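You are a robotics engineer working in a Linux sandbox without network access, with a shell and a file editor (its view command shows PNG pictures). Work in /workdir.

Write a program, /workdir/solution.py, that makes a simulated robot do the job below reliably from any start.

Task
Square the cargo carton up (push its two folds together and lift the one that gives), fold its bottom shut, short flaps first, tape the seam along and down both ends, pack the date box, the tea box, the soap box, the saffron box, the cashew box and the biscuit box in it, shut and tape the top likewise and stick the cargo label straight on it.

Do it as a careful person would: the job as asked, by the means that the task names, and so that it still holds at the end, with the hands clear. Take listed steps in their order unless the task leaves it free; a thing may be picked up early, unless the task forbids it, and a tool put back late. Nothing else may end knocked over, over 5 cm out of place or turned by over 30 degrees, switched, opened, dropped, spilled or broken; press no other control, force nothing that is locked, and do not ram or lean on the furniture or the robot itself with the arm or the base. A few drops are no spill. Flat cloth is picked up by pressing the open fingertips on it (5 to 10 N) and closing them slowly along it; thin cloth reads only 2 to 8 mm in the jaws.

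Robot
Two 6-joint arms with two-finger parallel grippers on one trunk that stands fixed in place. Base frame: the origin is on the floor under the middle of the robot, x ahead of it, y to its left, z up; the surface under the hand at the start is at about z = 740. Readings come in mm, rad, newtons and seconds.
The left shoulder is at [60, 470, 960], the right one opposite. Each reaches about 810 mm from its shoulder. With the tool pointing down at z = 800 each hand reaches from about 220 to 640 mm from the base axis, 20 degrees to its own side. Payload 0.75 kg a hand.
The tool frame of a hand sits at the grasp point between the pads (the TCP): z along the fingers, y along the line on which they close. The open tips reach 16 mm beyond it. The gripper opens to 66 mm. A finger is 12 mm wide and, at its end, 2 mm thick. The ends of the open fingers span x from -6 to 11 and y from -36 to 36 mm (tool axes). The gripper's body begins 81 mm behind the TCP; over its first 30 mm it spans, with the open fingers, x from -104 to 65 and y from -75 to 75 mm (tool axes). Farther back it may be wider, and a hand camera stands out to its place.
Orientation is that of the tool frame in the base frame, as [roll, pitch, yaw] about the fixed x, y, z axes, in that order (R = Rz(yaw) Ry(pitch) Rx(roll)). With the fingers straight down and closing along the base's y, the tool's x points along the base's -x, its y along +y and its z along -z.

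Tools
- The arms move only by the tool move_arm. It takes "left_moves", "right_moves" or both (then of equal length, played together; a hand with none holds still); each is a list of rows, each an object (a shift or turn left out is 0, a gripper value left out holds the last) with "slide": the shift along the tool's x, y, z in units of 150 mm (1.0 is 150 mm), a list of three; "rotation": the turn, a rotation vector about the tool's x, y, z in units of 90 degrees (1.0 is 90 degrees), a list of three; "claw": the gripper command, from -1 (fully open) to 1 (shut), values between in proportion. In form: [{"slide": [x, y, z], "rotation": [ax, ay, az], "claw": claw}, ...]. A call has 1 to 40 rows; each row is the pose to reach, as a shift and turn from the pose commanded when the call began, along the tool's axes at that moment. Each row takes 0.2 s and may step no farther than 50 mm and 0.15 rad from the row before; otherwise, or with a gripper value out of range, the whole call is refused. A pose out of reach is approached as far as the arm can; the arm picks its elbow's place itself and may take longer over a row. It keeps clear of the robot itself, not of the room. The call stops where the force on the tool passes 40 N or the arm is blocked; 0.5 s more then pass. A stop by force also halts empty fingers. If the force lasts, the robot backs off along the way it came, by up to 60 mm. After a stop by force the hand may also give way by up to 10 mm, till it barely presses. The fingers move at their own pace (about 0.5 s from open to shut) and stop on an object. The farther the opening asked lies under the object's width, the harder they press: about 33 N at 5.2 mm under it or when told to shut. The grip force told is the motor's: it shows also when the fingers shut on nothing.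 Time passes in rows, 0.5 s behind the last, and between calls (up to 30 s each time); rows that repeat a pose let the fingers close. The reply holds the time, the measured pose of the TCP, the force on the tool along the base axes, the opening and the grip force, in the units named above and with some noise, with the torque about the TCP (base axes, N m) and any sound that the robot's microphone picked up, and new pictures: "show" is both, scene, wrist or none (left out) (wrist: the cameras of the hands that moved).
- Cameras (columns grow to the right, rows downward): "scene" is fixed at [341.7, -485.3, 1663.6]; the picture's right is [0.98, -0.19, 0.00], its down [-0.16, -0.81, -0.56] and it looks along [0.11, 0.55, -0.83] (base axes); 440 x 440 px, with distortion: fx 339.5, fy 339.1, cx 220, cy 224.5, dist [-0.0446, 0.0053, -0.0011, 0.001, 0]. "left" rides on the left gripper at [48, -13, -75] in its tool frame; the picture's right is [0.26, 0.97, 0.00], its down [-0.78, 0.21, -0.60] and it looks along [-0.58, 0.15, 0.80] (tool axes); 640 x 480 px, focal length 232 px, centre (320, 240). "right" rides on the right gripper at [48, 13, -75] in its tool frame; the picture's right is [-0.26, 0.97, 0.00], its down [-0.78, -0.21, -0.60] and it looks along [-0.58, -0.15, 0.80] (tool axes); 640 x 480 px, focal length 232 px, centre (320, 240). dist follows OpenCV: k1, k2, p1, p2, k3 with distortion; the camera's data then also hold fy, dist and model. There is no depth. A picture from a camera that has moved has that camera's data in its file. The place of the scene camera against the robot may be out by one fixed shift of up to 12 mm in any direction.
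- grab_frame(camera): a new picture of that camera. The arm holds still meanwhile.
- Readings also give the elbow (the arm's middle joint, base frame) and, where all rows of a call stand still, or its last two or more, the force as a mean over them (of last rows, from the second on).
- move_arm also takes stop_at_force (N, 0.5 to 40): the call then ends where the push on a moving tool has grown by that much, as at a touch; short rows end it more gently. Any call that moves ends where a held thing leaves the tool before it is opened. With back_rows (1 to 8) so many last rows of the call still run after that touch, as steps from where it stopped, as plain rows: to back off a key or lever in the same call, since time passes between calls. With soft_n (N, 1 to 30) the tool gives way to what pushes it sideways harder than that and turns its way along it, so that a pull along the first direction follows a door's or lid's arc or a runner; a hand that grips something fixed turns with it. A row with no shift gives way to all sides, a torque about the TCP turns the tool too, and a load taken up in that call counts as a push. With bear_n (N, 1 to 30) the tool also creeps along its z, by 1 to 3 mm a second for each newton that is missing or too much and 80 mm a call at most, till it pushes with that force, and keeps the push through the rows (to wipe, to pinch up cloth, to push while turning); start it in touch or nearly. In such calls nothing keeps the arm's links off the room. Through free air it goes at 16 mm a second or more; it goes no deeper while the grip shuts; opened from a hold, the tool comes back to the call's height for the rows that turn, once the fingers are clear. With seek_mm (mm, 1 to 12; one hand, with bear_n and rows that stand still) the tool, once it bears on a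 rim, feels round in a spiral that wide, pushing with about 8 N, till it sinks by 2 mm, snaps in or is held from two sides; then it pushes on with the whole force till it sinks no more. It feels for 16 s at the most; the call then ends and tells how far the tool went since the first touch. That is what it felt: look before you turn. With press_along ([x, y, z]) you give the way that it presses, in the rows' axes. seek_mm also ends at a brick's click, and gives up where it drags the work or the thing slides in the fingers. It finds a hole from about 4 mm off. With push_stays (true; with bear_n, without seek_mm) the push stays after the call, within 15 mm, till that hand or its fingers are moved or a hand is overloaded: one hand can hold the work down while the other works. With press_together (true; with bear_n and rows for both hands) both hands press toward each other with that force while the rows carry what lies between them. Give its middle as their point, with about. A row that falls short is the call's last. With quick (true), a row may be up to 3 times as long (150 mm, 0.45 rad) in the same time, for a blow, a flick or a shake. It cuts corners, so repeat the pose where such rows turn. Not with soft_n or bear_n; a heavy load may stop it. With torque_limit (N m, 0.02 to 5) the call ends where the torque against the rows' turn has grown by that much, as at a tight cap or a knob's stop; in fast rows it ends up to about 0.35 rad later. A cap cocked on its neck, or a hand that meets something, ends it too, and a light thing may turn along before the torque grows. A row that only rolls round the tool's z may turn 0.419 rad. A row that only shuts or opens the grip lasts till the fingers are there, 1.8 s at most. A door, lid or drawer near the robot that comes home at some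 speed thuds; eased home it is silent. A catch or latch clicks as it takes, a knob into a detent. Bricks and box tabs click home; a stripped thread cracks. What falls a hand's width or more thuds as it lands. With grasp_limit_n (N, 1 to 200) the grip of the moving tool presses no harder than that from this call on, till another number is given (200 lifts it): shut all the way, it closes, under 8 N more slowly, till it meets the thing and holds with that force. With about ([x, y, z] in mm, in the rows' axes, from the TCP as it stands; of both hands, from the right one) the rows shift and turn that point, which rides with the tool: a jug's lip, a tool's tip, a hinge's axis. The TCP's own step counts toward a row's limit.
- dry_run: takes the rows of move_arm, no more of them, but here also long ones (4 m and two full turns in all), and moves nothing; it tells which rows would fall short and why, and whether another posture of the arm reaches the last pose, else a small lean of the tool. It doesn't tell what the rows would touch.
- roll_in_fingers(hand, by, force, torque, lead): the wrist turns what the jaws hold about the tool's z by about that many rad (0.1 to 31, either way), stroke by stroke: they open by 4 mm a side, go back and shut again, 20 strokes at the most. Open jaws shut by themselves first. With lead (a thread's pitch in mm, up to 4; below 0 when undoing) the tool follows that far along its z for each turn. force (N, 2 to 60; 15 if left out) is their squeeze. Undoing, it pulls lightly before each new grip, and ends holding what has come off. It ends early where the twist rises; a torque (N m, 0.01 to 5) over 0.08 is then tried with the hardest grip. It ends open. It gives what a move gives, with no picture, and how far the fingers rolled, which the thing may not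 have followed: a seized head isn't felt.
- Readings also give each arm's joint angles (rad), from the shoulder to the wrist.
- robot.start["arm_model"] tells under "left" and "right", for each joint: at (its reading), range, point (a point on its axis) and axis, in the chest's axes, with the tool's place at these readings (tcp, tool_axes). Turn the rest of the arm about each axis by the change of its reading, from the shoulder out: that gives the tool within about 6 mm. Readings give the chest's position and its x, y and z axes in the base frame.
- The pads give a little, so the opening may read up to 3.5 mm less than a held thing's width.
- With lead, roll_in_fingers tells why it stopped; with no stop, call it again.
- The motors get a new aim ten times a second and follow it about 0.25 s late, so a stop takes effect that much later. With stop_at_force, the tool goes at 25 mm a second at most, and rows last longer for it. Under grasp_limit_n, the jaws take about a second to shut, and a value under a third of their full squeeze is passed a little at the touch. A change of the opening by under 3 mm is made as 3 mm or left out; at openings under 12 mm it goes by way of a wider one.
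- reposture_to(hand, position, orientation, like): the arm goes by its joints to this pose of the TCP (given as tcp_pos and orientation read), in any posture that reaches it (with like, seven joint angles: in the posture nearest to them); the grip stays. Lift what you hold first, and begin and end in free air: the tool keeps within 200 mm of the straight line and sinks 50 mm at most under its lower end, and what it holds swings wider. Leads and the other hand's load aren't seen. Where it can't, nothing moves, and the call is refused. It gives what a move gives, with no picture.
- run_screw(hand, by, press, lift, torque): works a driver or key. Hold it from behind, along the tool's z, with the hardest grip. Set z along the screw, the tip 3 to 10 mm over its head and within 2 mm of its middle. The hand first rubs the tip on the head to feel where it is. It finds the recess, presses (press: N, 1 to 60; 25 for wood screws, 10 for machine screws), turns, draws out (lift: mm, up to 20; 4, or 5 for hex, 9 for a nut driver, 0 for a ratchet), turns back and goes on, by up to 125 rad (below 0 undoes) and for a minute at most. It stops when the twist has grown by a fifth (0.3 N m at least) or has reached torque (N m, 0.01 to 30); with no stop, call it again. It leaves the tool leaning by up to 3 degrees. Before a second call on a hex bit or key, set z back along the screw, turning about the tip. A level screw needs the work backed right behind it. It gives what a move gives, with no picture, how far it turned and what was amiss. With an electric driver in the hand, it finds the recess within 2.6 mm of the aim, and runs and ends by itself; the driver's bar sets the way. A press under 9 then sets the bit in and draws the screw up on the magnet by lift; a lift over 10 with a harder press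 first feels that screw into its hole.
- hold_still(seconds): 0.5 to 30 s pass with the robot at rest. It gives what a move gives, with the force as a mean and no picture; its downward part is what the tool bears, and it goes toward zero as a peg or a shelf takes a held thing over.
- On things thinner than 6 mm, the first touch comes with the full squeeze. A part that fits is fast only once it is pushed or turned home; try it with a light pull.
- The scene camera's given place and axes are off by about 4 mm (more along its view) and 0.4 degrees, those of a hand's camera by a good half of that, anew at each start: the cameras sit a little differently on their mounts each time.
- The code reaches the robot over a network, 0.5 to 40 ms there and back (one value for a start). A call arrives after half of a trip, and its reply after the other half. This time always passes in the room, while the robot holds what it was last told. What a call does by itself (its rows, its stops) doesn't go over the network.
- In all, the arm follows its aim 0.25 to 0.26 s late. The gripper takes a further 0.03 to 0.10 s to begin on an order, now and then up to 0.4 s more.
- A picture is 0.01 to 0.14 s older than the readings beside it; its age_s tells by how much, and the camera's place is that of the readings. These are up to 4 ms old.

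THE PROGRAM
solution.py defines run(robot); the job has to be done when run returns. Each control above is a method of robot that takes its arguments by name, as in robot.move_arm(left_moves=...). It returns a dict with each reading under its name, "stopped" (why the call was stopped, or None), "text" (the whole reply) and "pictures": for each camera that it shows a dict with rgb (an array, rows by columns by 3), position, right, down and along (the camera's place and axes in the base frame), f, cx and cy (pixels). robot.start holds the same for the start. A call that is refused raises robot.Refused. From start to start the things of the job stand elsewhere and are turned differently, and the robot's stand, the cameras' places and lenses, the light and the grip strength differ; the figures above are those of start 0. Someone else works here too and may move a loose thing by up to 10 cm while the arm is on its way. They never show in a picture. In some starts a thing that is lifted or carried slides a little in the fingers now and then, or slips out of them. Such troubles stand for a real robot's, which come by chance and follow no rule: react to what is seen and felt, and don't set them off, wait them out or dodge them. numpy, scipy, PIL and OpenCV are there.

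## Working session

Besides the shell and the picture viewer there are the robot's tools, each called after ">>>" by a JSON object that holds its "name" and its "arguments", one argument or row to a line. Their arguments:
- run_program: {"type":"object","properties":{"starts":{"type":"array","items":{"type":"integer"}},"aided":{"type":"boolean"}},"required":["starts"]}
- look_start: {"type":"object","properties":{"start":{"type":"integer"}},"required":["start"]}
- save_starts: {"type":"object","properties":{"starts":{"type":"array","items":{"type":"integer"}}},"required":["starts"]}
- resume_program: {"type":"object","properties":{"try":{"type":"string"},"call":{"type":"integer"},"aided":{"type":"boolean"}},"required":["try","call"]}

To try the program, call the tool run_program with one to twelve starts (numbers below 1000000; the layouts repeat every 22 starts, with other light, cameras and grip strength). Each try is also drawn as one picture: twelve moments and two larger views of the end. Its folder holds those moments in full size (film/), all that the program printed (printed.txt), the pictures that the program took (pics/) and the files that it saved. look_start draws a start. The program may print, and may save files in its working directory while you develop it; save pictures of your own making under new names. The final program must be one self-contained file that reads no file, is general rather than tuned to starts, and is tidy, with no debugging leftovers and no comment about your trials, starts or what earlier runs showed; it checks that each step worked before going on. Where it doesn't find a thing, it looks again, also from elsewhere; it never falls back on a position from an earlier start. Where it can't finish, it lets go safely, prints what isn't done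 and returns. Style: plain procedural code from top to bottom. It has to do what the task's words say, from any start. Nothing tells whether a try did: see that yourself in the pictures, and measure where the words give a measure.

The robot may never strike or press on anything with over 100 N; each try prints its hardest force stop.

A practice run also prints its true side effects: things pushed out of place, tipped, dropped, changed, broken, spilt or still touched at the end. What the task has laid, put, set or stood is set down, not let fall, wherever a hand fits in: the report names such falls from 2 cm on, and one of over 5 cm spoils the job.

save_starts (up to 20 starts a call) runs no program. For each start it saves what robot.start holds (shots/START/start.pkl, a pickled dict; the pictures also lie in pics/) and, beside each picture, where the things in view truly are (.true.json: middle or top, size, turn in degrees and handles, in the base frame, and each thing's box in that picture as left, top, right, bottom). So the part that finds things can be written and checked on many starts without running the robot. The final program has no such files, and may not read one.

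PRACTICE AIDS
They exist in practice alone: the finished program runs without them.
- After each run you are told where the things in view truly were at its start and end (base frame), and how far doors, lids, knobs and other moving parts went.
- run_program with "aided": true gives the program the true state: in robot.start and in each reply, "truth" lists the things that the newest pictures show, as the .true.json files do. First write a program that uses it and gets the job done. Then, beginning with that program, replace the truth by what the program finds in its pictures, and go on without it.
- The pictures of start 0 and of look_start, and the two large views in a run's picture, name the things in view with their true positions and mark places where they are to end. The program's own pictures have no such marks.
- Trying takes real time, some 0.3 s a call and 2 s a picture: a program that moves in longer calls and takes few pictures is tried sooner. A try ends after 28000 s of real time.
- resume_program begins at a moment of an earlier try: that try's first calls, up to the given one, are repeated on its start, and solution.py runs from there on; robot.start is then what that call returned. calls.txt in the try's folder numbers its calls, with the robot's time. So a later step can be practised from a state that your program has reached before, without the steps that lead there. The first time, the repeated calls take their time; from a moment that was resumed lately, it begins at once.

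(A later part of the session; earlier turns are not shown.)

>>> {"name": "run_program", "arguments": {
  "starts": [2,5,6,7,10,11,12,13,15,16,17,19],
  "aided": true
}}

```text
start 2: the program ran to its end; ended at 698 s after 351 calls; force stops 0; side effects: gift dates was dropped, not set down; gift soap was dropped, not set down; gift cashews was dropped, not set down; gift biscuits was dropped, not set down; gift saffron was dropped, not set down; gift tea was dropped, not set down; picture: runs/086_start2/film.png
truly, at the start (base frame, mm): cargo carton middle [429.0, 113.0, 742.0], turned -90.0 degrees; date box middle [290.0, 384.0, 758.0], turned 61.0 degrees; cargo carton inside top [384.0, 113.0, 828.0], turned -90.0 degrees; tea box middle [294.0, 512.0, 760.0], turned -140.0 degrees; soap box middle [408.0, 487.0, 755.0], turned -170.0 degrees; saffron box middle [554.0, 280.0, 751.0], turned -179.0 degrees; cashew box middle [461.0, 309.0, 759.0], turned 63.0 degrees; biscuit box middle [582.0, 382.0, 757.0], turned -111.0 degrees; cargo label middle [302.0, -287.0, 815.0], turned -119.0 degrees; cargo carton back bottom flap middle [334.0, -56.0, 752.0], turned to 0.0 degrees (shut 90.0, open 0.0); cargo carton front bottom flap middle [335.0, 114.0, 742.0], turned to 0.0 degrees (shut 90.0, open 0.0); cargo carton left bottom flap middle [339.0, 149.0, 749.0], turned to 0.0 degrees (shut 90.0, open 0.0); cargo carton back wall middle [428.0, -57.0, 752.0], turned to 178.0 degrees (shut 90.0, open 0.0); cargo carton left wall middle [429.0, 148.0, 749.0], turned to 2.0 degrees (shut 90.0, open 0.0); cargo carton back top flap middle [522.0, -57.0, 752.0], turned to 0.0 degrees (shut 90.0, open 0.0); cargo carton front top flap middle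 [523.0, 112.0, 742.0], turned to 0.0 degrees (shut 90.0, open 0.0)
truly, at the end (base frame, mm): cargo carton middle [485.0, 9.0, 792.0], turned -93.0 degrees; date box middle [419.0, 54.0, 765.0], turned -96.0 degrees; cargo carton inside top [398.0, 14.0, 748.0], turned -93.0 degrees; tea box middle [312.0, 511.0, 760.0], turned -142.0 degrees; soap box middle [616.0, 79.0, 755.0], turned 89.0 degrees; saffron box middle [358.0, -66.0, 777.0], turned 74.0 degrees; cashew box middle [513.0, 244.0, 759.0], turned 20.0 degrees; biscuit box middle [540.0, 62.0, 757.0], turned 117.0 degrees; cargo label middle [302.0, -287.0, 815.0], turned -119.0 degrees; cargo carton back top flap middle [311.0, 12.0, 886.0], turned to -0.0 degrees (shut 90.0, open 0.0); cargo carton left top flap middle [404.0, 133.0, 882.0], turned to -0.4 degrees (shut 90.0, open 0.0); cargo carton front top flap middle [484.0, 9.0, 886.0], turned to 1.4 degrees (shut 90.0, open 0.0); cargo carton right top flap middle [392.0, -111.0, 882.0], turned to 0.0 degrees (shut 90.0, open 0.0); cargo carton back wall middle [311.0, 12.0, 793.0], turned to 92.2 degrees (shut 90.0, open 0.0); cargo carton left wall middle [404.0, 132.0, 792.0], turned to 87.8 degrees (shut 90.0, open 0.0); cargo carton right wall middle [392.0, -111.0, 792.0], turned to 87.8 degrees (shut 90.0, open 0.0)
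truly, parts that move: cargo carton back bottom flap turns from 90 (shut) to 0 (open) degrees: 0 at the start, -2.6 to 90.3 on the way, 90.2 at the end; cargo carton front bottom flap turns from 90 (shut) to 0 (open) degrees: 0 at the start, -1.5 to 90.3 on the way, 90.1 at the end; cargo carton left bottom flap turns from 90 (shut) to 0 (open) degrees: 0 at the start, 0 to 114.7 on the way, 89.8 at the end; cargo carton back wall turns from 90 (shut) to 0 (open) degrees: 178 at the start, 45 to 178 on the way, 92.2 at the end; cargo carton left wall turns from 90 (shut) to 0 (open) degrees: 2 at the start, 2 to 135 on the way, 87.8 at the end; cargo carton back top flap turns from 90 (shut) to 0 (open) degrees: 0 at the start, -2.4 to 0.1 on the way, -0 at the end; cargo carton front top flap turns from 90 (shut) to 0 (open) degrees: 0 at the start, 0 to 3.3 on the way, 1.4 at the end; cargo carton left top flap turns from 90 (shut) to 0 (open) degrees: 0 at the start, -0.4 to 0 on the way, -0.4 at the end

start 5: the program ran to its end; ended at 756 s after 382 calls; force stops 0; side effects: gift soap was dropped, not set down; gift dates was dropped, not set down; gift tea was dropped, not set down; gift saffron was dropped, not set down; gift cashews was dropped, not set down; gift biscuits was dropped, not set down; picture: runs/086_start5/film.png
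truly, at the start (base frame, mm): cargo carton middle [391.0, 111.0, 742.0], turned -79.0 degrees; date box middle [371.0, 381.0, 758.0], turned -1.0 degrees; cargo carton inside top [348.0, 103.0, 828.0], turned -79.0 degrees; tea box middle [385.0, 488.0, 760.0], turned -61.0 degrees; soap box middle [492.0, 331.0, 755.0], turned 116.0 degrees; saffron box middle [520.0, 480.0, 751.0], turned 95.0 degrees; cashew box middle [629.0, 329.0, 759.0], turned -159.0 degrees; biscuit box middle [660.0, 454.0, 757.0], turned 52.0 degrees; cargo label middle [411.0, -323.0, 815.0], turned -65.0 degrees; cargo carton front bottom flap middle [299.0, 93.0, 742.0], turned to 0.0 degrees (shut 90.0, open 0.0); cargo carton left bottom flap middle [296.0, 128.0, 749.0], turned to 0.0 degrees (shut 90.0, open 0.0); cargo carton back bottom flap middle [333.0, -74.0, 752.0], turned to 0.0 degrees (shut 90.0, open 0.0); cargo carton left wall middle [384.0, 146.0, 749.0], turned to 2.0 degrees (shut 90.0, open 0.0); cargo carton right bottom flap middle [343.0, -107.0, 745.0], turned to -0.0 degrees (shut 90.0, open 0.0); cargo carton back wall middle [425.0, -55.0, 752.0], turned to 178.0 degrees (shut 90.0, open 0.0); cargo carton left top flap middle [473.0, 163.0, 749.0], turned to 0.0 degrees (shut 90.0, open 0.0)
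truly, at the end (base frame, mm): cargo carton middle [483.0, 2.0, 792.0], turned -94.0 degrees; date box middle [504.0, 194.0, 758.0], turned -67.0 degrees; cargo carton inside top [396.0, 7.0, 748.0], turned -94.0 degrees; tea box middle [446.0, 439.0, 760.0], turned -99.0 degrees; soap box middle [406.0, -28.0, 762.0], turned -89.0 degrees; saffron box middle [544.0, 441.0, 751.0], turned 92.0 degrees; cashew box middle [632.0, 301.0, 759.0], turned -170.0 degrees; biscuit box middle [660.0, 375.0, 757.0], turned 11.0 degrees; cargo label middle [411.0, -323.0, 815.0], turned -65.0 degrees; cargo carton back top flap middle [310.0, 6.0, 887.0], turned to 0.4 degrees (shut 90.0, open 0.0); cargo carton left top flap middle [404.0, 125.0, 883.0], turned to 0.1 degrees (shut 90.0, open 0.0); cargo carton front top flap middle [483.0, 2.0, 886.0], turned to 0.1 degrees (shut 90.0, open 0.0); cargo carton right top flap middle [389.0, -117.0, 882.0], turned to 0.5 degrees (shut 90.0, open 0.0); cargo carton back wall middle [309.0, 6.0, 793.0], turned to 92.2 degrees (shut 90.0, open 0.0); cargo carton left wall middle [403.0, 126.0, 793.0], turned to 87.8 degrees (shut 90.0, open 0.0); cargo carton right wall middle [388.0, -118.0, 793.0], turned to 87.8 degrees (shut 90.0, open 0.0)
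truly, parts that move: cargo carton front bottom flap turns from 90 (shut) to 0 (open) degrees: 0 at the start, -1.5 to 90.3 on the way, 90.2 at the end; cargo carton left bottom flap turns from 90 (shut) to 0 (open) degrees: 0 at the start, 0 to 113.7 on the way, 89.9 at the end; cargo carton back bottom flap turns from 90 (shut) to 0 (open) degrees: 0 at the start, -2.5 to 90.3 on the way, 89.9 at the end; cargo carton left wall turns from 90 (shut) to 0 (open) degrees: 2 at the start, 2 to 109.3 on the way, 87.8 at the end; cargo carton right bottom flap turns from 90 (shut) to 0 (open) degrees: -0 at the start, -0 to 111.1 on the way, 89.9 at the end; cargo carton back wall turns from 90 (shut) to 0 (open) degrees: 178 at the start, 45 to 178 on the way, 92.2 at the end; cargo carton left top flap turns from 90 (shut) to 0 (open) degrees: 0 at the start, 0 to 0.1 on the way, 0.1 at the end; cargo carton front top flap turns from 90 (shut) to 0 (open) degrees: 0 at the start, 0 to 1.2 on the way, 0.1 at the end

start 6: the program ran to its end; ended at 703 s after 355 calls; force stops 0; side effects: gift saffron was dropped, not set down; gift cashews was dropped, not set down; gift soap was dropped, not set down; gift dates was dropped, not set down; gift tea was dropped, not set down; gift biscuits was dropped, not set down; picture: runs/086_start6/film.png
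truly, at the start (base frame, mm): cargo carton middle [370.0, 135.0, 742.0], turned -90.0 degrees; date box middle [316.0, 339.0, 758.0], turned 102.0 degrees; cargo carton inside top [325.0, 135.0, 828.0], turned -90.0 degrees; tea box middle [427.0, 528.0, 760.0], turned 2.0 degrees; soap box middle [300.0, 471.0, 755.0], turned -113.0 degrees; saffron box middle [415.0, 425.0, 751.0], turned -153.0 degrees; cashew box middle [538.0, 314.0, 759.0], turned -122.0 degrees; biscuit box middle [564.0, 505.0, 757.0], turned -43.0 degrees; cargo label middle [270.0, -265.0, 815.0], turned -90.0 degrees; cargo carton back bottom flap middle [276.0, -35.0, 752.0], turned to 0.0 degrees (shut 90.0, open 0.0); cargo carton back wall middle [370.0, -35.0, 752.0], turned to 178.0 degrees (shut 90.0, open 0.0); cargo carton front bottom flap middle [276.0, 135.0, 742.0], turned to 0.0 degrees (shut 90.0, open 0.0); cargo carton left bottom flap middle [280.0, 170.0, 749.0], turned to 0.0 degrees (shut 90.0, open 0.0); cargo carton left wall middle [370.0, 170.0, 749.0], turned to 2.0 degrees (shut 90.0, open 0.0); cargo carton back top flap middle [464.0, -35.0, 752.0], turned to 0.0 degrees (shut 90.0, open 0.0); cargo carton front top flap middle [464.0, 135.0, 742.0], turned to 0.0 degrees (shut 90.0, open 0.0)
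truly, at the end (base frame, mm): cargo carton middle [488.0, -5.0, 792.0], turned -95.0 degrees; date box middle [438.0, 48.0, 765.0], turned -66.0 degrees; cargo carton inside top [402.0, 2.0, 748.0], turned -95.0 degrees; tea box middle [497.0, 454.0, 760.0], turned -19.0 degrees; soap box middle [508.0, 153.0, 755.0], turned 148.0 degrees; saffron box middle [574.0, 175.0, 751.0], turned 154.0 degrees; cashew box middle [583.0, 24.0, 759.0], turned -170.0 degrees; biscuit box middle [588.0, 403.0, 757.0], turned -103.0 degrees; cargo label middle [270.0, -265.0, 815.0], turned -90.0 degrees; cargo carton back top flap middle [315.0, 3.0, 886.0], turned to 0.4 degrees (shut 90.0, open 0.0); cargo carton left top flap middle [411.0, 119.0, 882.0], turned to 1.0 degrees (shut 90.0, open 0.0); cargo carton front top flap middle [487.0, -5.0, 886.0], turned to 1.0 degrees (shut 90.0, open 0.0); cargo carton right top flap middle [391.0, -123.0, 882.0], turned to 0.0 degrees (shut 90.0, open 0.0); cargo carton back wall middle [315.0, 3.0, 793.0], turned to 92.2 degrees (shut 90.0, open 0.0); cargo carton left wall middle [411.0, 120.0, 792.0], turned to 87.8 degrees (shut 90.0, open 0.0); cargo carton right wall middle [391.0, -123.0, 792.0], turned to 87.8 degrees (shut 90.0, open 0.0)
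truly, parts that move: cargo carton back bottom flap turns from 90 (shut) to 0 (open) degrees: 0 at the start, -2.6 to 90.3 on the way, 90.1 at the end; cargo carton back wall turns from 90 (shut) to 0 (open) degrees: 178 at the start, 45 to 178 on the way, 92.2 at the end; cargo carton front bottom flap turns from 90 (shut) to 0 (open) degrees: 0 at the start, -1.5 to 90.3 on the way, 89.9 at the end; cargo carton left bottom flap turns from 90 (shut) to 0 (open) degrees: 0 at the start, 0 to 111 on the way, 89.8 at the end; cargo carton left wall turns from 90 (shut) to 0 (open) degrees: 2 at the start, 2 to 106.9 on the way, 87.8 at the end; cargo carton back top flap turns from 90 (shut) to 0 (open) degrees: 0 at the start, -2.3 to 0.7 on the way, 0.4 at the end; cargo carton front top flap turns from 90 (shut) to 0 (open) degrees: 0 at the start, 0 to 6 on the way, 1 at the end; cargo carton left top flap turns from 90 (shut) to 0 (open) degrees: 0 at the start, -0.5 to 1 on the way, 1 at the end

start 7: the program ran to its end; ended at 759 s after 385 calls; force stops 0; side effects: gift saffron was dropped, not set down; gift soap was dropped, not set down; gift dates was dropped, not set down; gift tea was dropped, not set down; gift cashews was dropped, not set down; gift biscuits was dropped, not set down; picture: runs/086_start7/film.png
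truly, at the start (base frame, mm): cargo carton middle [370.0, 135.0, 742.0], turned -90.0 degrees; date box middle [290.0, 411.0, 758.0], turned -66.0 degrees; cargo carton inside top [325.0, 135.0, 828.0], turned -90.0 degrees; tea box middle [267.0, 519.0, 760.0], turned -13.0 degrees; soap box middle [424.0, 399.0, 755.0], turned 39.0 degrees; saffron box middle [404.0, 505.0, 751.0], turned 114.0 degrees; cashew box middle [531.0, 314.0, 759.0], turned 1.0 degrees; biscuit box middle [526.0, 511.0, 757.0], turned 32.0 degrees; cargo label middle [270.0, -265.0, 815.0], turned -90.0 degrees; cargo carton back bottom flap middle [276.0, -35.0, 752.0], turned to 0.0 degrees (shut 90.0, open 0.0); cargo carton back wall middle [370.0, -35.0, 752.0], turned to 178.0 degrees (shut 90.0, open 0.0); cargo carton front bottom flap middle [276.0, 135.0, 742.0], turned to 0.0 degrees (shut 90.0, open 0.0); cargo carton left bottom flap middle [280.0, 170.0, 749.0], turned to 0.0 degrees (shut 90.0, open 0.0); cargo carton left wall middle [370.0, 170.0, 749.0], turned to 2.0 degrees (shut 90.0, open 0.0); cargo carton back top flap middle [464.0, -35.0, 752.0], turned to 0.0 degrees (shut 90.0, open 0.0); cargo carton front top flap middle [464.0, 135.0, 742.0], turned to 0.0 degrees (shut 90.0, open 0.0)
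truly, at the end (base frame, mm): cargo carton middle [475.0, 11.0, 792.0], turned -92.0 degrees; date box middle [444.0, 193.0, 758.0], turned -85.0 degrees; cargo carton inside top [388.0, 14.0, 748.0], turned -92.0 degrees; tea box middle [397.0, 5.0, 767.0], turned -95.0 degrees; soap box middle [532.0, 235.0, 755.0], turned 54.0 degrees; saffron box middle [543.0, 92.0, 751.0], turned 142.0 degrees; cashew box middle [571.0, 137.0, 759.0], turned -43.0 degrees; biscuit box middle [589.0, 211.0, 779.0], turned 12.0 degrees; cargo label middle [270.0, -265.0, 815.0], turned -90.0 degrees; cargo carton back top flap middle [301.0, 10.0, 886.0], turned to 0.5 degrees (shut 90.0, open 0.0); cargo carton left top flap middle [391.0, 133.0, 882.0], turned to -0.6 degrees (shut 90.0, open 0.0); cargo carton front top flap middle [474.0, 11.0, 886.0], turned to 0.4 degrees (shut 90.0, open 0.0); cargo carton right top flap middle [384.0, -111.0, 882.0], turned to 0.0 degrees (shut 90.0, open 0.0); cargo carton back wall middle [301.0, 10.0, 792.0], turned to 92.3 degrees (shut 90.0, open 0.0); cargo carton left wall middle [391.0, 132.0, 792.0], turned to 87.7 degrees (shut 90.0, open 0.0); cargo carton left bottom flap middle [392.0, 89.0, 746.0], turned to 89.8 degrees (shut 90.0, open 0.0)
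truly, parts that move: cargo carton back bottom flap turns from 90 (shut) to 0 (open) degrees: 0 at the start, -2.7 to 90.3 on the way, 90.1 at the end; cargo carton back wall turns from 90 (shut) to 0 (open) degrees: 178 at the start, 45 to 178 on the way, 92.3 at the end; cargo carton front bottom flap turns from 90 (shut) to 0 (open) degrees: 0 at the start, -1.5 to 90.3 on the way, 90.1 at the end; cargo carton left bottom flap turns from 90 (shut) to 0 (open) degrees: 0 at the start, 0 to 109.6 on the way, 89.8 at the end; cargo carton left wall turns from 90 (shut) to 0 (open) degrees: 2 at the start, 2 to 135 on the way, 87.7 at the end; cargo carton back top flap turns from 90 (shut) to 0 (open) degrees: 0 at the start, -1.4 to 0.7 on the way, 0.5 at the end; cargo carton front top flap turns from 90 (shut) to 0 (open) degrees: 0 at the start, 0 to 2 on the way, 0.4 at the end; cargo carton left top flap turns from 90 (shut) to 0 (open) degrees: 0 at the start, -0.6 to 0 on the way, -0.6 at the end

start 10: the program ran to its end; ended at 754 s after 384 calls; force stops 0; side effects: gift dates was dropped, not set down; gift biscuits was dropped, not set down; gift cashews was dropped, not set down; gift soap was dropped, not set down; gift saffron was dropped, not set down; gift tea was dropped, not set down; picture: runs/086_start10/film.png
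truly, at the start (base frame, mm): cargo carton middle [464.0, 135.0, 742.0], turned -81.0 degrees; date box middle [304.0, 358.0, 758.0], turned 167.0 degrees; cargo carton inside top [420.0, 127.0, 828.0], turned -81.0 degrees; tea box middle [302.0, 529.0, 760.0], turned 18.0 degrees; soap box middle [516.0, 559.0, 755.0], turned 137.0 degrees; saffron box middle [488.0, 324.0, 751.0], turned -160.0 degrees; cashew box middle [672.0, 368.0, 759.0], turned -86.0 degrees; biscuit box middle [462.0, 410.0, 757.0], turned -14.0 degrees; cargo label middle [356.0, -259.0, 815.0], turned -108.0 degrees; cargo carton back bottom flap middle [400.0, -48.0, 752.0], turned to 0.0 degrees (shut 90.0, open 0.0); cargo carton front bottom flap middle [372.0, 119.0, 742.0], turned to 0.0 degrees (shut 90.0, open 0.0); cargo carton left bottom flap middle [370.0, 155.0, 749.0], turned to 0.0 degrees (shut 90.0, open 0.0); cargo carton back wall middle [492.0, -33.0, 752.0], turned to 178.0 degrees (shut 90.0, open 0.0); cargo carton right wall middle [498.0, -68.0, 745.0], turned to 2.0 degrees (shut 90.0, open 0.0); cargo carton left wall middle [459.0, 169.0, 749.0], turned to 2.0 degrees (shut 90.0, open 0.0); label feeder middle [381.0, -267.0, 777.0], turned -108.0 degrees
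truly, at the end (base frame, mm): cargo carton middle [500.0, 22.0, 792.0], turned -93.0 degrees; date box middle [437.0, 43.0, 764.0], turned -84.0 degrees; cargo carton inside top [413.0, 27.0, 748.0], turned -93.0 degrees; tea box middle [479.0, 414.0, 766.0], turned -8.0 degrees; soap box middle [416.0, -68.0, 790.0], turned 89.0 degrees; saffron box middle [535.0, 215.0, 751.0], turned 169.0 degrees; cashew box middle [368.0, 30.0, 786.0], turned -9.0 degrees; cargo label middle [356.0, -259.0, 815.0], turned -108.0 degrees; cargo carton back top flap middle [326.0, 26.0, 886.0], turned to 0.3 degrees (shut 90.0, open 0.0); cargo carton left top flap middle [419.0, 146.0, 882.0], turned to -0.6 degrees (shut 90.0, open 0.0); cargo carton front top flap middle [500.0, 22.0, 886.0], turned to -0.9 degrees (shut 90.0, open 0.0); cargo carton right top flap middle [407.0, -98.0, 882.0], turned to 0.1 degrees (shut 90.0, open 0.0); cargo carton back wall middle [326.0, 26.0, 792.0], turned to 92.2 degrees (shut 90.0, open 0.0); cargo carton left wall middle [419.0, 146.0, 792.0], turned to 87.8 degrees (shut 90.0, open 0.0); cargo carton right wall middle [406.0, -98.0, 792.0], turned to 87.8 degrees (shut 90.0, open 0.0); cargo carton back bottom flap middle [369.0, 23.0, 742.0], turned to 90.0 degrees (shut 90.0, open 0.0)
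truly, parts that move: cargo carton back bottom flap turns from 90 (shut) to 0 (open) degrees: 0 at the start, -2.6 to 90.3 on the way, 90 at the end; cargo carton front bottom flap turns from 90 (shut) to 0 (open) degrees: 0 at the start, -1.5 to 90.3 on the way, 90 at the end; cargo carton left bottom flap turns from 90 (shut) to 0 (open) degrees: 0 at the start, 0 to 114 on the way, 89.7 at the end; cargo carton back wall turns from 90 (shut) to 0 (open) degrees: 178 at the start, 45 to 178 on the way, 92.2 at the end; cargo carton right wall turns from 90 (shut) to 0 (open) degrees: 2 at the start, 2 to 135 on the way, 87.8 at the end; cargo carton left wall turns from 90 (shut) to 0 (open) degrees: 2 at the start, 2 to 106.6 on the way, 87.8 at the end; cargo carton left top flap turns from 90 (shut) to 0 (open) degrees: 0 at the start, -0.6 to 0 on the way, -0.6 at the end; cargo carton front top flap turns from 90 (shut) to 0 (open) degrees: 0 at the start, -0.9 to 4.6 on the way, -0.9 at the end

start 11: the program ran to its end; ended at 729 s after 356 calls; force stops 0; side effects: gift cashews was dropped, not set down; gift tea was dropped, not set down; gift saffron was dropped, not set down; gift dates was dropped, not set down; gift biscuits was dropped, not set down; gift soap was dropped, not set down; picture: runs/086_start11/film.png
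truly, at the start (base frame, mm): cargo carton middle [311.0, 112.0, 742.0], turned -89.0 degrees; date box middle [289.0, 348.0, 758.0], turned -81.0 degrees; cargo carton inside top [266.0, 112.0, 828.0], turned -89.0 degrees; tea box middle [246.0, 534.0, 760.0], turned -135.0 degrees; soap box middle [415.0, 323.0, 755.0], turned -93.0 degrees; saffron box middle [369.0, 468.0, 751.0], turned -90.0 degrees; cashew box middle [502.0, 336.0, 759.0], turned 113.0 degrees; biscuit box middle [506.0, 547.0, 757.0], turned 141.0 degrees; cargo label middle [298.0, -289.0, 815.0], turned -71.0 degrees; cargo carton back wall middle [312.0, -58.0, 752.0], turned to 178.0 degrees (shut 90.0, open 0.0); cargo carton back bottom flap middle [218.0, -58.0, 752.0], turned to 0.0 degrees (shut 90.0, open 0.0); cargo carton back top flap middle [406.0, -57.0, 752.0], turned to 0.0 degrees (shut 90.0, open 0.0); cargo carton front bottom flap middle [217.0, 111.0, 742.0], turned to 0.0 degrees (shut 90.0, open 0.0); cargo carton left wall middle [310.0, 147.0, 749.0], turned to 2.0 degrees (shut 90.0, open 0.0); cargo carton left bottom flap middle [220.0, 147.0, 749.0], turned to 0.0 degrees (shut 90.0, open 0.0); cargo carton front top flap middle [405.0, 113.0, 742.0], turned to 0.0 degrees (shut 90.0, open 0.0)
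truly, at the end (base frame, mm): cargo carton middle [487.0, 2.0, 792.0], turned -94.0 degrees; date box middle [422.0, 46.0, 765.0], turned 91.0 degrees; cargo carton inside top [400.0, 8.0, 748.0], turned -94.0 degrees; tea box middle [630.0, 268.0, 760.0], turned 49.0 degrees; soap box middle [416.0, 303.0, 766.0], turned -100.0 degrees; saffron box middle [494.0, 218.0, 751.0], turned -149.0 degrees; cashew box middle [417.0, -69.0, 790.0], turned -114.0 degrees; biscuit box middle [347.0, 53.0, 765.0], turned -97.0 degrees; cargo label middle [298.0, -289.0, 815.0], turned -71.0 degrees; cargo carton back top flap middle [313.0, 8.0, 887.0], turned to 0.0 degrees (shut 90.0, open 0.0); cargo carton left top flap middle [409.0, 127.0, 883.0], turned to -0.4 degrees (shut 90.0, open 0.0); cargo carton front top flap middle [487.0, 2.0, 886.0], turned to -0.4 degrees (shut 90.0, open 0.0); cargo carton right top flap middle [391.0, -117.0, 883.0], turned to -0.0 degrees (shut 90.0, open 0.0); cargo carton back wall middle [313.0, 8.0, 793.0], turned to 92.3 degrees (shut 90.0, open 0.0); cargo carton left wall middle [409.0, 126.0, 793.0], turned to 87.7 degrees (shut 90.0, open 0.0); cargo carton right wall middle [391.0, -117.0, 793.0], turned to 87.7 degrees (shut 90.0, open 0.0)
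truly, parts that move: cargo carton back wall turns from 90 (shut) to 0 (open) degrees: 178 at the start, 45 to 178 on the way, 92.3 at the end; cargo carton back bottom flap turns from 90 (shut) to 0 (open) degrees: 0 at the start, -2.4 to 90.3 on the way, 89.9 at the end; cargo carton back top flap turns from 90 (shut) to 0 (open) degrees: 0 at the start, -2.5 to 0.2 on the way, 0 at the end; cargo carton front bottom flap turns from 90 (shut) to 0 (open) degrees: 0 at the start, -1.4 to 90.3 on the way, 89.9 at the end; cargo carton left wall turns from 90 (shut) to 0 (open) degrees: 2 at the start, 2 to 135 on the way, 87.7 at the end; cargo carton left bottom flap turns from 90 (shut) to 0 (open) degrees: 0 at the start, 0 to 113.6 on the way, 89.7 at the end; cargo carton front top flap turns from 90 (shut) to 0 (open) degrees: 0 at the start, -0.4 to 4.4 on the way, -0.4 at the end; cargo carton left top flap turns from 90 (shut) to 0 (open) degrees: 0 at the start, -0.4 to 0 on the way, -0.4 at the end

start 12: the program ran to its end; ended at 546 s after 230 calls; force stops 0; side effects: none; picture: runs/086_start12/film.png
truly, at the start (base frame, mm): cargo carton middle [376.0, 77.0, 742.0], turned -76.0 degrees; date box middle [337.0, 308.0, 758.0], turned -19.0 degrees; cargo carton inside top [333.0, 66.0, 828.0], turned -76.0 degrees; tea box middle [338.0, 442.0, 760.0], turned -9.0 degrees; soap box middle [393.0, 540.0, 755.0], turned -132.0 degrees; saffron box middle [554.0, 480.0, 751.0], turned -97.0 degrees; cashew box middle [465.0, 319.0, 759.0], turned -86.0 degrees; biscuit box middle [614.0, 360.0, 757.0], turned 22.0 degrees; cargo label middle [321.0, -319.0, 815.0], turned -60.0 degrees; cargo carton front bottom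 flap middle [285.0, 53.0, 742.0], turned to 0.0 degrees (shut 90.0, open 0.0); cargo carton left bottom flap middle [280.0, 88.0, 749.0], turned to 0.0 degrees (shut 90.0, open 0.0); cargo carton left wall middle [367.0, 111.0, 749.0], turned to 2.0 degrees (shut 90.0, open 0.0); cargo carton back bottom flap middle [327.0, -111.0, 752.0], turned to 0.0 degrees (shut 90.0, open 0.0); cargo carton back wall middle [418.0, -88.0, 752.0], turned to 178.0 degrees (shut 90.0, open 0.0); cargo carton left top flap middle [454.0, 133.0, 749.0], turned to 0.0 degrees (shut 90.0, open 0.0); cargo carton front top flap middle [467.0, 100.0, 742.0], turned to 0.0 degrees (shut 90.0, open 0.0)
truly, at the end (base frame, mm): cargo carton middle [343.0, -103.0, 876.0], turned -35.0 degrees; date box middle [337.0, 308.0, 758.0], turned -19.0 degrees; cargo carton inside top [392.0, -32.0, 921.0], turned -35.0 degrees; tea box middle [338.0, 442.0, 760.0], turned -9.0 degrees; soap box middle [393.0, 540.0, 755.0], turned -132.0 degrees; saffron box middle [554.0, 480.0, 751.0], turned -97.0 degrees; cashew box middle [465.0, 319.0, 759.0], turned -86.0 degrees; biscuit box middle [614.0, 360.0, 757.0], turned 22.0 degrees; cargo label middle [321.0, -319.0, 815.0], turned -60.0 degrees; label feeder middle [343.0, -306.0, 777.0], turned -60.0 degrees; red tape gun middle [531.0, -396.0, 769.0], turned 114.0 degrees; cargo carton front bottom flap middle [367.0, -68.0, 927.0], turned to 90.2 degrees (shut 90.0, open 0.0); cargo carton right bottom flap middle [460.0, -77.0, 923.0], turned to 90.0 degrees (shut 90.0, open 0.0); cargo carton right wall middle [495.0, -103.0, 876.0], turned to 87.7 degrees (shut 90.0, open 0.0); cargo carton front top flap middle [343.0, -103.0, 783.0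], turned to 0.7 degrees (shut 90.0, open 0.0); cargo carton left wall middle [295.0, 36.0, 876.0], turned to 87.7 degrees (shut 90.0, open 0.0)
truly, parts that move: cargo carton front bottom flap turns from 90 (shut) to 0 (open) degrees: 0 at the start, -1.5 to 90.3 on the way, 90.2 at the end; cargo carton left bottom flap turns from 90 (shut) to 0 (open) degrees: 0 at the start, 0 to 112.7 on the way, 90 at the end; cargo carton left wall turns from 90 (shut) to 0 (open) degrees: 2 at the start, 2 to 135 on the way, 87.7 at the end; cargo carton back bottom flap turns from 90 (shut) to 0 (open) degrees: 0 at the start, -2.5 to 90.3 on the way, 90.3 at the end; cargo carton back wall turns from 90 (shut) to 0 (open) degrees: 178 at the start, 45 to 178 on the way, 92.3 at the end; cargo carton left top flap turns from 90 (shut) to 0 (open) degrees: 0 at the start, 0 to 0 on the way, 0 at the end; cargo carton front top flap turns from 90 (shut) to 0 (open) degrees: 0 at the start, -1.1 to 1.3 on the way, 0.7 at the end; cargo carton right wall turns from 90 (shut) to 0 (open) degrees: 2 at the start, 2 to 135 on the way, 87.7 at the end
Stopped, as the tape gun cannot be picked up. Not done: tape1, flip, pack, slide, shut2, tape2, home, label.

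start 13: the program ran to its end; ended at 719 s after 352 calls; force stops 0; side effects: gift tea was dropped, not set down; gift soap was dropped, not set down; gift biscuits was dropped, not set down; gift saffron was dropped, not set down; gift cashews was dropped, not set down; gift dates was dropped, not set down; picture: runs/086_start13/film.png
truly, at the start (base frame, mm): cargo carton middle [470.0, 135.0, 742.0], turned -90.0 degrees; date box middle [479.0, 538.0, 758.0], turned 166.0 degrees; cargo carton inside top [425.0, 135.0, 828.0], turned -90.0 degrees; tea box middle [357.0, 393.0, 760.0], turned 179.0 degrees; soap box middle [395.0, 310.0, 755.0], turned -21.0 degrees; saffron box middle [651.0, 513.0, 751.0], turned -160.0 degrees; cashew box middle [545.0, 437.0, 759.0], turned -111.0 degrees; biscuit box middle [653.0, 427.0, 757.0], turned 173.0 degrees; cargo label middle [370.0, -265.0, 815.0], turned -90.0 degrees; cargo carton back bottom flap middle [376.0, -35.0, 752.0], turned to 0.0 degrees (shut 90.0, open 0.0); cargo carton front bottom flap middle [376.0, 135.0, 742.0], turned to 0.0 degrees (shut 90.0, open 0.0); cargo carton left bottom flap middle [380.0, 170.0, 749.0], turned to 0.0 degrees (shut 90.0, open 0.0); cargo carton back wall middle [470.0, -35.0, 752.0], turned to 178.0 degrees (shut 90.0, open 0.0); cargo carton left wall middle [470.0, 170.0, 749.0], turned to 2.0 degrees (shut 90.0, open 0.0); cargo carton back top flap middle [564.0, -35.0, 752.0], turned to 0.0 degrees (shut 90.0, open 0.0); label feeder middle [396.0, -265.0, 777.0], turned -90.0 degrees
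truly, at the end (base frame, mm): cargo carton middle [485.0, 10.0, 792.0], turned -92.0 degrees; date box middle [543.0, 250.0, 758.0], turned 111.0 degrees; cargo carton inside top [398.0, 13.0, 748.0], turned -92.0 degrees; tea box middle [469.0, 218.0, 760.0], turned -123.0 degrees; soap box middle [551.0, 87.0, 755.0], turned -103.0 degrees; saffron box middle [574.0, -15.0, 751.0], turned -45.0 degrees; cashew box middle [591.0, 147.0, 759.0], turned 154.0 degrees; biscuit box middle [654.0, 291.0, 757.0], turned 150.0 degrees; cargo label middle [370.0, -265.0, 815.0], turned -90.0 degrees; cargo carton back top flap middle [312.0, 9.0, 886.0], turned to 0.3 degrees (shut 90.0, open 0.0); cargo carton left top flap middle [402.0, 131.0, 882.0], turned to 0.0 degrees (shut 90.0, open 0.0); cargo carton front top flap middle [484.0, 10.0, 886.0], turned to 1.5 degrees (shut 90.0, open 0.0); cargo carton right top flap middle [395.0, -112.0, 882.0], turned to 0.0 degrees (shut 90.0, open 0.0); cargo carton back wall middle [311.0, 9.0, 792.0], turned to 92.3 degrees (shut 90.0, open 0.0); cargo carton left wall middle [402.0, 131.0, 792.0], turned to 87.7 degrees (shut 90.0, open 0.0); cargo carton right wall middle [395.0, -112.0, 792.0], turned to 87.7 degrees (shut 90.0, open 0.0)
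truly, parts that move: cargo carton back bottom flap turns from 90 (shut) to 0 (open) degrees: 0 at the start, -2.6 to 90.3 on the way, 90.2 at the end; cargo carton front bottom flap turns from 90 (shut) to 0 (open) degrees: 0 at the start, -1.5 to 90.3 on the way, 90.2 at the end; cargo carton left bottom flap turns from 90 (shut) to 0 (open) degrees: 0 at the start, 0 to 111.9 on the way, 89.9 at the end; cargo carton back wall turns from 90 (shut) to 0 (open) degrees: 178 at the start, 45 to 178 on the way, 92.3 at the end; cargo carton left wall turns from 90 (shut) to 0 (open) degrees: 2 at the start, 2 to 135 on the way, 87.7 at the end; cargo carton back top flap turns from 90 (shut) to 0 (open) degrees: 0 at the start, -2.3 to 1.3 on the way, 0.3 at the end; cargo carton left top flap turns from 90 (shut) to 0 (open) degrees: 0 at the start, 0 to 0 on the way, 0 at the end; cargo carton front top flap turns from 90 (shut) to 0 (open) degrees: 0 at the start, -0.7 to 2.3 on the way, 1.5 at the end

start 15: the program ran to its end; ended at 729 s after 367 calls; force stops 0; side effects: gift cashews was dropped, not set down; gift tea was dropped, not set down; gift dates was dropped, not set down; gift saffron was dropped, not set down; gift soap was dropped, not set down; gift biscuits was dropped, not set down; picture: runs/086_start15/film.png
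truly, at the start (base frame, mm): cargo carton middle [370.0, 135.0, 742.0], turned -90.0 degrees; date box middle [543.0, 393.0, 758.0], turned -116.0 degrees; cargo carton inside top [325.0, 135.0, 828.0], turned -90.0 degrees; tea box middle [430.0, 392.0, 760.0], turned 12.0 degrees; soap box middle [392.0, 303.0, 755.0], turned -179.0 degrees; saffron box middle [273.0, 359.0, 751.0], turned 15.0 degrees; cashew box middle [484.0, 522.0, 759.0], turned -122.0 degrees; biscuit box middle [263.0, 542.0, 757.0], turned -77.0 degrees; cargo label middle [270.0, -265.0, 815.0], turned -90.0 degrees; cargo carton back bottom flap middle [276.0, -35.0, 752.0], turned to 0.0 degrees (shut 90.0, open 0.0); cargo carton back wall middle [370.0, -35.0, 752.0], turned to 178.0 degrees (shut 90.0, open 0.0); cargo carton front bottom flap middle [276.0, 135.0, 742.0], turned to 0.0 degrees (shut 90.0, open 0.0); cargo carton left bottom flap middle [280.0, 170.0, 749.0], turned to 0.0 degrees (shut 90.0, open 0.0); cargo carton left wall middle [370.0, 170.0, 749.0], turned to 2.0 degrees (shut 90.0, open 0.0); cargo carton back top flap middle [464.0, -35.0, 752.0], turned to 0.0 degrees (shut 90.0, open 0.0); cargo carton front top flap middle [464.0, 135.0, 742.0], turned to 0.0 degrees (shut 90.0, open 0.0)
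truly, at the end (base frame, mm): cargo carton middle [486.0, 4.0, 792.0], turned -94.0 degrees; date box middle [540.0, 145.0, 758.0], turned -19.0 degrees; cargo carton inside top [399.0, 10.0, 748.0], turned -94.0 degrees; tea box middle [507.0, 271.0, 760.0], turned -33.0 degrees; soap box middle [606.0, 147.0, 785.0], turned 149.0 degrees; saffron box middle [435.0, 93.0, 770.0], turned -103.0 degrees; cashew box middle [571.0, 329.0, 759.0], turned 178.0 degrees; biscuit box middle [362.0, 496.0, 757.0], turned -106.0 degrees; cargo label middle [270.0, -265.0, 815.0], turned -90.0 degrees; cargo carton back top flap middle [312.0, 10.0, 886.0], turned to 0.4 degrees (shut 90.0, open 0.0); cargo carton left top flap middle [407.0, 129.0, 882.0], turned to -0.7 degrees (shut 90.0, open 0.0); cargo carton front top flap middle [485.0, 4.0, 886.0], turned to 0.7 degrees (shut 90.0, open 0.0); cargo carton right top flap middle [391.0, -115.0, 882.0], turned to 0.0 degrees (shut 90.0, open 0.0); cargo carton back wall middle [312.0, 10.0, 792.0], turned to 92.3 degrees (shut 90.0, open 0.0); cargo carton left wall middle [407.0, 128.0, 792.0], turned to 87.7 degrees (shut 90.0, open 0.0); cargo carton right wall middle [390.0, -115.0, 792.0], turned to 87.7 degrees (shut 90.0, open 0.0)
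truly, parts that move: cargo carton back bottom flap turns from 90 (shut) to 0 (open) degrees: 0 at the start, -2.6 to 90.3 on the way, 90.1 at the end; cargo carton back wall turns from 90 (shut) to 0 (open) degrees: 178 at the start, 45 to 178 on the way, 92.3 at the end; cargo carton front bottom flap turns from 90 (shut) to 0 (open) degrees: 0 at the start, -1.5 to 90.3 on the way, 90.2 at the end; cargo carton left bottom flap turns from 90 (shut) to 0 (open) degrees: 0 at the start, 0 to 111.3 on the way, 89.9 at the end; cargo carton left wall turns from 90 (shut) to 0 (open) degrees: 2 at the start, 2 to 109.4 on the way, 87.7 at the end; cargo carton back top flap turns from 90 (shut) to 0 (open) degrees: 0 at the start, -0.9 to 0.5 on the way, 0.4 at the end; cargo carton front top flap turns from 90 (shut) to 0 (open) degrees: 0 at the start, 0 to 3.2 on the way, 0.7 at the end; cargo carton left top flap turns from 90 (shut) to 0 (open) degrees: 0 at the start, -0.7 to 0 on the way, -0.7 at the end

start 16: the program ran to its end; ended at 614 s after 289 calls; force stops 0; side effects: gift tea was dropped, not set down; gift dates was dropped, not set down; date box was let fall 19 cm into its place; tea box was let fall 18 cm into its place; picture: runs/086_start16/film.png
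truly, at the start (base frame, mm): cargo carton middle [379.0, 94.0, 742.0], turned -62.0 degrees; date box middle [321.0, 297.0, 758.0], turned -12.0 degrees; cargo carton inside top [340.0, 73.0, 828.0], turned -62.0 degrees; tea box middle [330.0, 413.0, 760.0], turned -136.0 degrees; soap box middle [448.0, 299.0, 755.0], turned 9.0 degrees; saffron box middle [430.0, 470.0, 751.0], turned -7.0 degrees; cashew box middle [532.0, 422.0, 759.0], turned -59.0 degrees; biscuit box middle [701.0, 401.0, 757.0], turned -116.0 degrees; cargo label middle [303.0, -315.0, 815.0], turned -76.0 degrees; cargo carton back bottom flap middle [377.0, -100.0, 752.0], turned to 0.0 degrees (shut 90.0, open 0.0); cargo carton front bottom flap middle [296.0, 50.0, 742.0], turned to 0.0 degrees (shut 90.0, open 0.0); cargo carton left bottom flap middle [283.0, 82.0, 749.0], turned to 0.0 degrees (shut 90.0, open 0.0); cargo carton back wall middle [460.0, -55.0, 752.0], turned to 178.0 degrees (shut 90.0, open 0.0); cargo carton left wall middle [362.0, 125.0, 749.0], turned to 2.0 degrees (shut 90.0, open 0.0); cargo carton back top flap middle [542.0, -10.0, 752.0], turned to 0.0 degrees (shut 90.0, open 0.0); cargo carton front top flap middle [461.0, 139.0, 742.0], turned to 0.0 degrees (shut 90.0, open 0.0)
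truly, at the end (base frame, mm): cargo carton middle [473.0, 9.0, 792.0], turned -94.0 degrees; date box middle [421.0, 168.0, 758.0], turned -2.0 degrees; cargo carton inside top [387.0, 15.0, 748.0], turned -94.0 degrees; tea box middle [463.0, 242.0, 777.0], turned -94.0 degrees; soap box middle [448.0, 302.0, 755.0], turned 7.0 degrees; saffron box middle [430.0, 470.0, 751.0], turned -7.0 degrees; cashew box middle [532.0, 422.0, 759.0], turned -59.0 degrees; biscuit box middle [701.0, 401.0, 757.0], turned -116.0 degrees; cargo label middle [303.0, -315.0, 815.0], turned -76.0 degrees; label feeder middle [328.0, -309.0, 777.0], turned -76.0 degrees; cargo carton left top flap middle [394.0, 133.0, 882.0], turned to 0.0 degrees (shut 90.0, open 0.0); cargo carton right top flap middle [379.0, -110.0, 882.0], turned to -0.0 degrees (shut 90.0, open 0.0); cargo carton left wall middle [394.0, 133.0, 792.0], turned to 87.7 degrees (shut 90.0, open 0.0); red tape gun middle [618.0, -482.0, 789.0], turned 122.0 degrees; cargo carton right wall middle [379.0, -110.0, 792.0], turned to 87.7 degrees (shut 90.0, open 0.0); cargo carton back top flap middle [300.0, 13.0, 886.0], turned to 0.1 degrees (shut 90.0, open 0.0)
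truly, parts that move: cargo carton back bottom flap turns from 90 (shut) to 0 (open) degrees: 0 at the start, -2.5 to 90.3 on the way, 90.2 at the end; cargo carton front bottom flap turns from 90 (shut) to 0 (open) degrees: 0 at the start, -1.5 to 90.3 on the way, 90.2 at the end; cargo carton left bottom flap turns from 90 (shut) to 0 (open) degrees: 0 at the start, 0 to 112.9 on the way, 89.9 at the end; cargo carton back wall turns from 90 (shut) to 0 (open) degrees: 178 at the start, 45 to 178 on the way, 92.3 at the end; cargo carton left wall turns from 90 (shut) to 0 (open) degrees: 2 at the start, 2 to 109.1 on the way, 87.7 at the end; cargo carton back top flap turns from 90 (shut) to 0 (open) degrees: 0 at the start, -0.9 to 0.1 on the way, 0.1 at the end; cargo carton front top flap turns from 90 (shut) to 0 (open) degrees: 0 at the start, 0 to 3.1 on the way, 0.9 at the end; cargo carton left top flap turns from 90 (shut) to 0 (open) degrees: 0 at the start, 0 to 0 on the way, 0 at the end
Stopped, as a pose is out of reach. Not done: pack, slide, shut2, tape2, home, label.

start 17: the program ran to its end; ended at 824 s after 417 calls; force stops 0; side effects: gift dates was dropped, not set down; gift soap was dropped, not set down; gift cashews was dropped, not set down; gift saffron was dropped, not set down; gift tea was dropped, not set down; gift biscuits was dropped, not set down; picture: runs/086_start17/film.png
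truly, at the start (base frame, mm): cargo carton middle [470.0, 135.0, 742.0], turned -90.0 degrees; date box middle [499.0, 539.0, 758.0], turned 81.0 degrees; cargo carton inside top [425.0, 135.0, 828.0], turned -90.0 degrees; tea box middle [314.0, 501.0, 760.0], turned -101.0 degrees; soap box middle [408.0, 320.0, 755.0], turned 5.0 degrees; saffron box middle [636.0, 523.0, 751.0], turned 153.0 degrees; cashew box middle [503.0, 422.0, 759.0], turned 122.0 degrees; biscuit box middle [656.0, 339.0, 757.0], turned -107.0 degrees; cargo label middle [370.0, -265.0, 815.0], turned -90.0 degrees; cargo carton back bottom flap middle [376.0, -35.0, 752.0], turned to 0.0 degrees (shut 90.0, open 0.0); cargo carton front bottom flap middle [376.0, 135.0, 742.0], turned to 0.0 degrees (shut 90.0, open 0.0); cargo carton left bottom flap middle [380.0, 170.0, 749.0], turned to 0.0 degrees (shut 90.0, open 0.0); cargo carton back wall middle [470.0, -35.0, 752.0], turned to 178.0 degrees (shut 90.0, open 0.0); cargo carton left wall middle [470.0, 170.0, 749.0], turned to 2.0 degrees (shut 90.0, open 0.0); cargo carton back top flap middle [564.0, -35.0, 752.0], turned to 0.0 degrees (shut 90.0, open 0.0); label feeder middle [396.0, -265.0, 777.0], turned -90.0 degrees
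truly, at the end (base frame, mm): cargo carton middle [489.0, 7.0, 792.0], turned -93.0 degrees; date box middle [597.0, 376.0, 758.0], turned 63.0 degrees; cargo carton inside top [402.0, 12.0, 748.0], turned -93.0 degrees; tea box middle [505.0, 181.0, 760.0], turned 106.0 degrees; soap box middle [459.0, 13.0, 762.0], turned 89.0 degrees; cashew box middle [622.0, 150.0, 765.0], turned 156.0 degrees; biscuit box middle [591.0, -29.0, 764.0], turned 175.0 degrees; cargo label middle [370.0, -265.0, 815.0], turned -90.0 degrees; cargo carton back top flap middle [315.0, 11.0, 886.0], turned to -0.1 degrees (shut 90.0, open 0.0); cargo carton left top flap middle [409.0, 131.0, 882.0], turned to -0.0 degrees (shut 90.0, open 0.0); cargo carton front top flap middle [488.0, 7.0, 886.0], turned to 0.4 degrees (shut 90.0, open 0.0); cargo carton right top flap middle [395.0, -112.0, 882.0], turned to 1.2 degrees (shut 90.0, open 0.0); cargo carton back wall middle [315.0, 11.0, 792.0], turned to 92.2 degrees (shut 90.0, open 0.0); cargo carton left wall middle [409.0, 131.0, 792.0], turned to 87.8 degrees (shut 90.0, open 0.0); cargo carton right wall middle [395.0, -113.0, 792.0], turned to 87.8 degrees (shut 90.0, open 0.0); cargo carton left bottom flap middle [408.0, 88.0, 745.0], turned to 89.8 degrees (shut 90.0, open 0.0)
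truly, parts that move: cargo carton back bottom flap turns from 90 (shut) to 0 (open) degrees: 0 at the start, -2.8 to 90.3 on the way, 90 at the end; cargo carton front bottom flap turns from 90 (shut) to 0 (open) degrees: 0 at the start, -1.4 to 90.3 on the way, 90 at the end; cargo carton left bottom flap turns from 90 (shut) to 0 (open) degrees: 0 at the start, 0 to 111 on the way, 89.8 at the end; cargo carton back wall turns from 90 (shut) to 0 (open) degrees: 178 at the start, 45 to 178 on the way, 92.2 at the end; cargo carton left wall turns from 90 (shut) to 0 (open) degrees: 2 at the start, 2 to 111.5 on the way, 87.8 at the end; cargo carton back top flap turns from 90 (shut) to 0 (open) degrees: 0 at the start, -2 to 0.4 on the way, -0.1 at the end; cargo carton left top flap turns from 90 (shut) to 0 (open) degrees: 0 at the start, 0 to 0 on the way, -0 at the end; cargo carton front top flap turns from 90 (shut) to 0 (open) degrees: 0 at the start, -0.5 to 3.8 on the way, 0.4 at the end

start 19: the program ran to its end; ended at 314 s after 153 calls; force stops 2, the hardest at 40 N; side effects: none; picture: runs/086_start19/film.png
truly, at the start (base frame, mm): cargo carton middle [431.0, 49.0, 742.0], turned -86.0 degrees; date box middle [582.0, 430.0, 758.0], turned 165.0 degrees; cargo carton inside top [387.0, 46.0, 828.0], turned -86.0 degrees; tea box middle [388.0, 330.0, 760.0], turned 153.0 degrees; soap box middle [521.0, 283.0, 755.0], turned -1.0 degrees; saffron box middle [428.0, 425.0, 751.0], turned 74.0 degrees; cashew box middle [697.0, 258.0, 759.0], turned 9.0 degrees; biscuit box middle [639.0, 337.0, 757.0], turned 15.0 degrees; cargo label middle [377.0, -334.0, 815.0], turned -95.0 degrees; cargo carton front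 bottom flap middle [338.0, 42.0, 742.0], turned to 0.0 degrees (shut 90.0, open 0.0); cargo carton left bottom flap middle [339.0, 78.0, 749.0], turned to 0.0 degrees (shut 90.0, open 0.0); cargo carton back bottom flap middle [350.0, -127.0, 752.0], turned to 0.0 degrees (shut 90.0, open 0.0); cargo carton left wall middle [429.0, 84.0, 749.0], turned to 2.0 degrees (shut 90.0, open 0.0); cargo carton back wall middle [444.0, -120.0, 752.0], turned to 178.0 degrees (shut 90.0, open 0.0); cargo carton left top flap middle [518.0, 91.0, 749.0], turned to 0.0 degrees (shut 90.0, open 0.0); cargo carton front top flap middle [525.0, 56.0, 742.0], turned to 0.0 degrees (shut 90.0, open 0.0)
truly, at the end (base frame, mm): cargo carton middle [288.0, -89.0, 876.0], turned -48.0 degrees; date box middle [582.0, 430.0, 758.0], turned 165.0 degrees; cargo carton inside top [352.0, -31.0, 921.0], turned -48.0 degrees; soap box middle [521.0, 283.0, 755.0], turned -1.0 degrees; cashew box middle [697.0, 258.0, 759.0], turned 9.0 degrees; biscuit box middle [639.0, 337.0, 757.0], turned 15.0 degrees; cargo label middle [377.0, -334.0, 815.0], turned -95.0 degrees; label feeder middle [403.0, -336.0, 777.0], turned -95.0 degrees; cargo carton front bottom flap middle [305.0, -74.0, 963.0], turned to 33.2 degrees (shut 90.0, open 0.0); cargo carton right wall middle [435.0, -123.0, 876.0], turned to 89.0 degrees (shut 90.0, open 0.0); cargo carton right bottom flap middle [407.0, -90.0, 928.0], turned to 84.3 degrees (shut 90.0, open 0.0); cargo carton left wall middle [272.0, 58.0, 876.0], turned to 89.0 degrees (shut 90.0, open 0.0); cargo carton left bottom flap middle [300.0, 26.0, 926.0], turned to 86.9 degrees (shut 90.0, open 0.0); cargo carton right top flap middle [435.0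, -123.0, 787.0], turned to 0.0 degrees (shut 90.0, open 0.0); cargo carton back bottom flap middle [410.0, 17.0, 969.0], turned to 16.1 degrees (shut 90.0, open 0.0); cargo carton front top flap middle [288.0, -89.0, 783.0], turned to -0.0 degrees (shut 90.0, open 0.0)
truly, parts that move: cargo carton front bottom flap turns from 90 (shut) to 0 (open) degrees: 0 at the start, -1.5 to 59.8 on the way, 33.2 at the end; cargo carton left bottom flap turns from 90 (shut) to 0 (open) degrees: 0 at the start, 0 to 108.5 on the way, 86.9 at the end; cargo carton back bottom flap turns from 90 (shut) to 0 (open) degrees: 0 at the start, -2.5 to 36.1 on the way, 16.1 at the end; cargo carton left wall turns from 90 (shut) to 0 (open) degrees: 2 at the start, 2 to 135 on the way, 89 at the end; cargo carton back wall turns from 90 (shut) to 0 (open) degrees: 178 at the start, 45 to 178 on the way, 91 at the end; cargo carton left top flap turns from 90 (shut) to 0 (open) degrees: 0 at the start, 0 to 1.3 on the way, 1.2 at the end; cargo carton front top flap turns from 90 (shut) to 0 (open) degrees: 0 at the start, -8.7 to 2.9 on the way, -0 at the end; cargo carton right bottom flap turns from 90 (shut) to 0 (open) degrees: -0 at the start, -0 to 111.3 on the way, 84.3 at the end
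Stopped, as the second long flap does not go down. Not done: shut1, tape1, flip, pack, slide, shut2, tape2, home, label.
```

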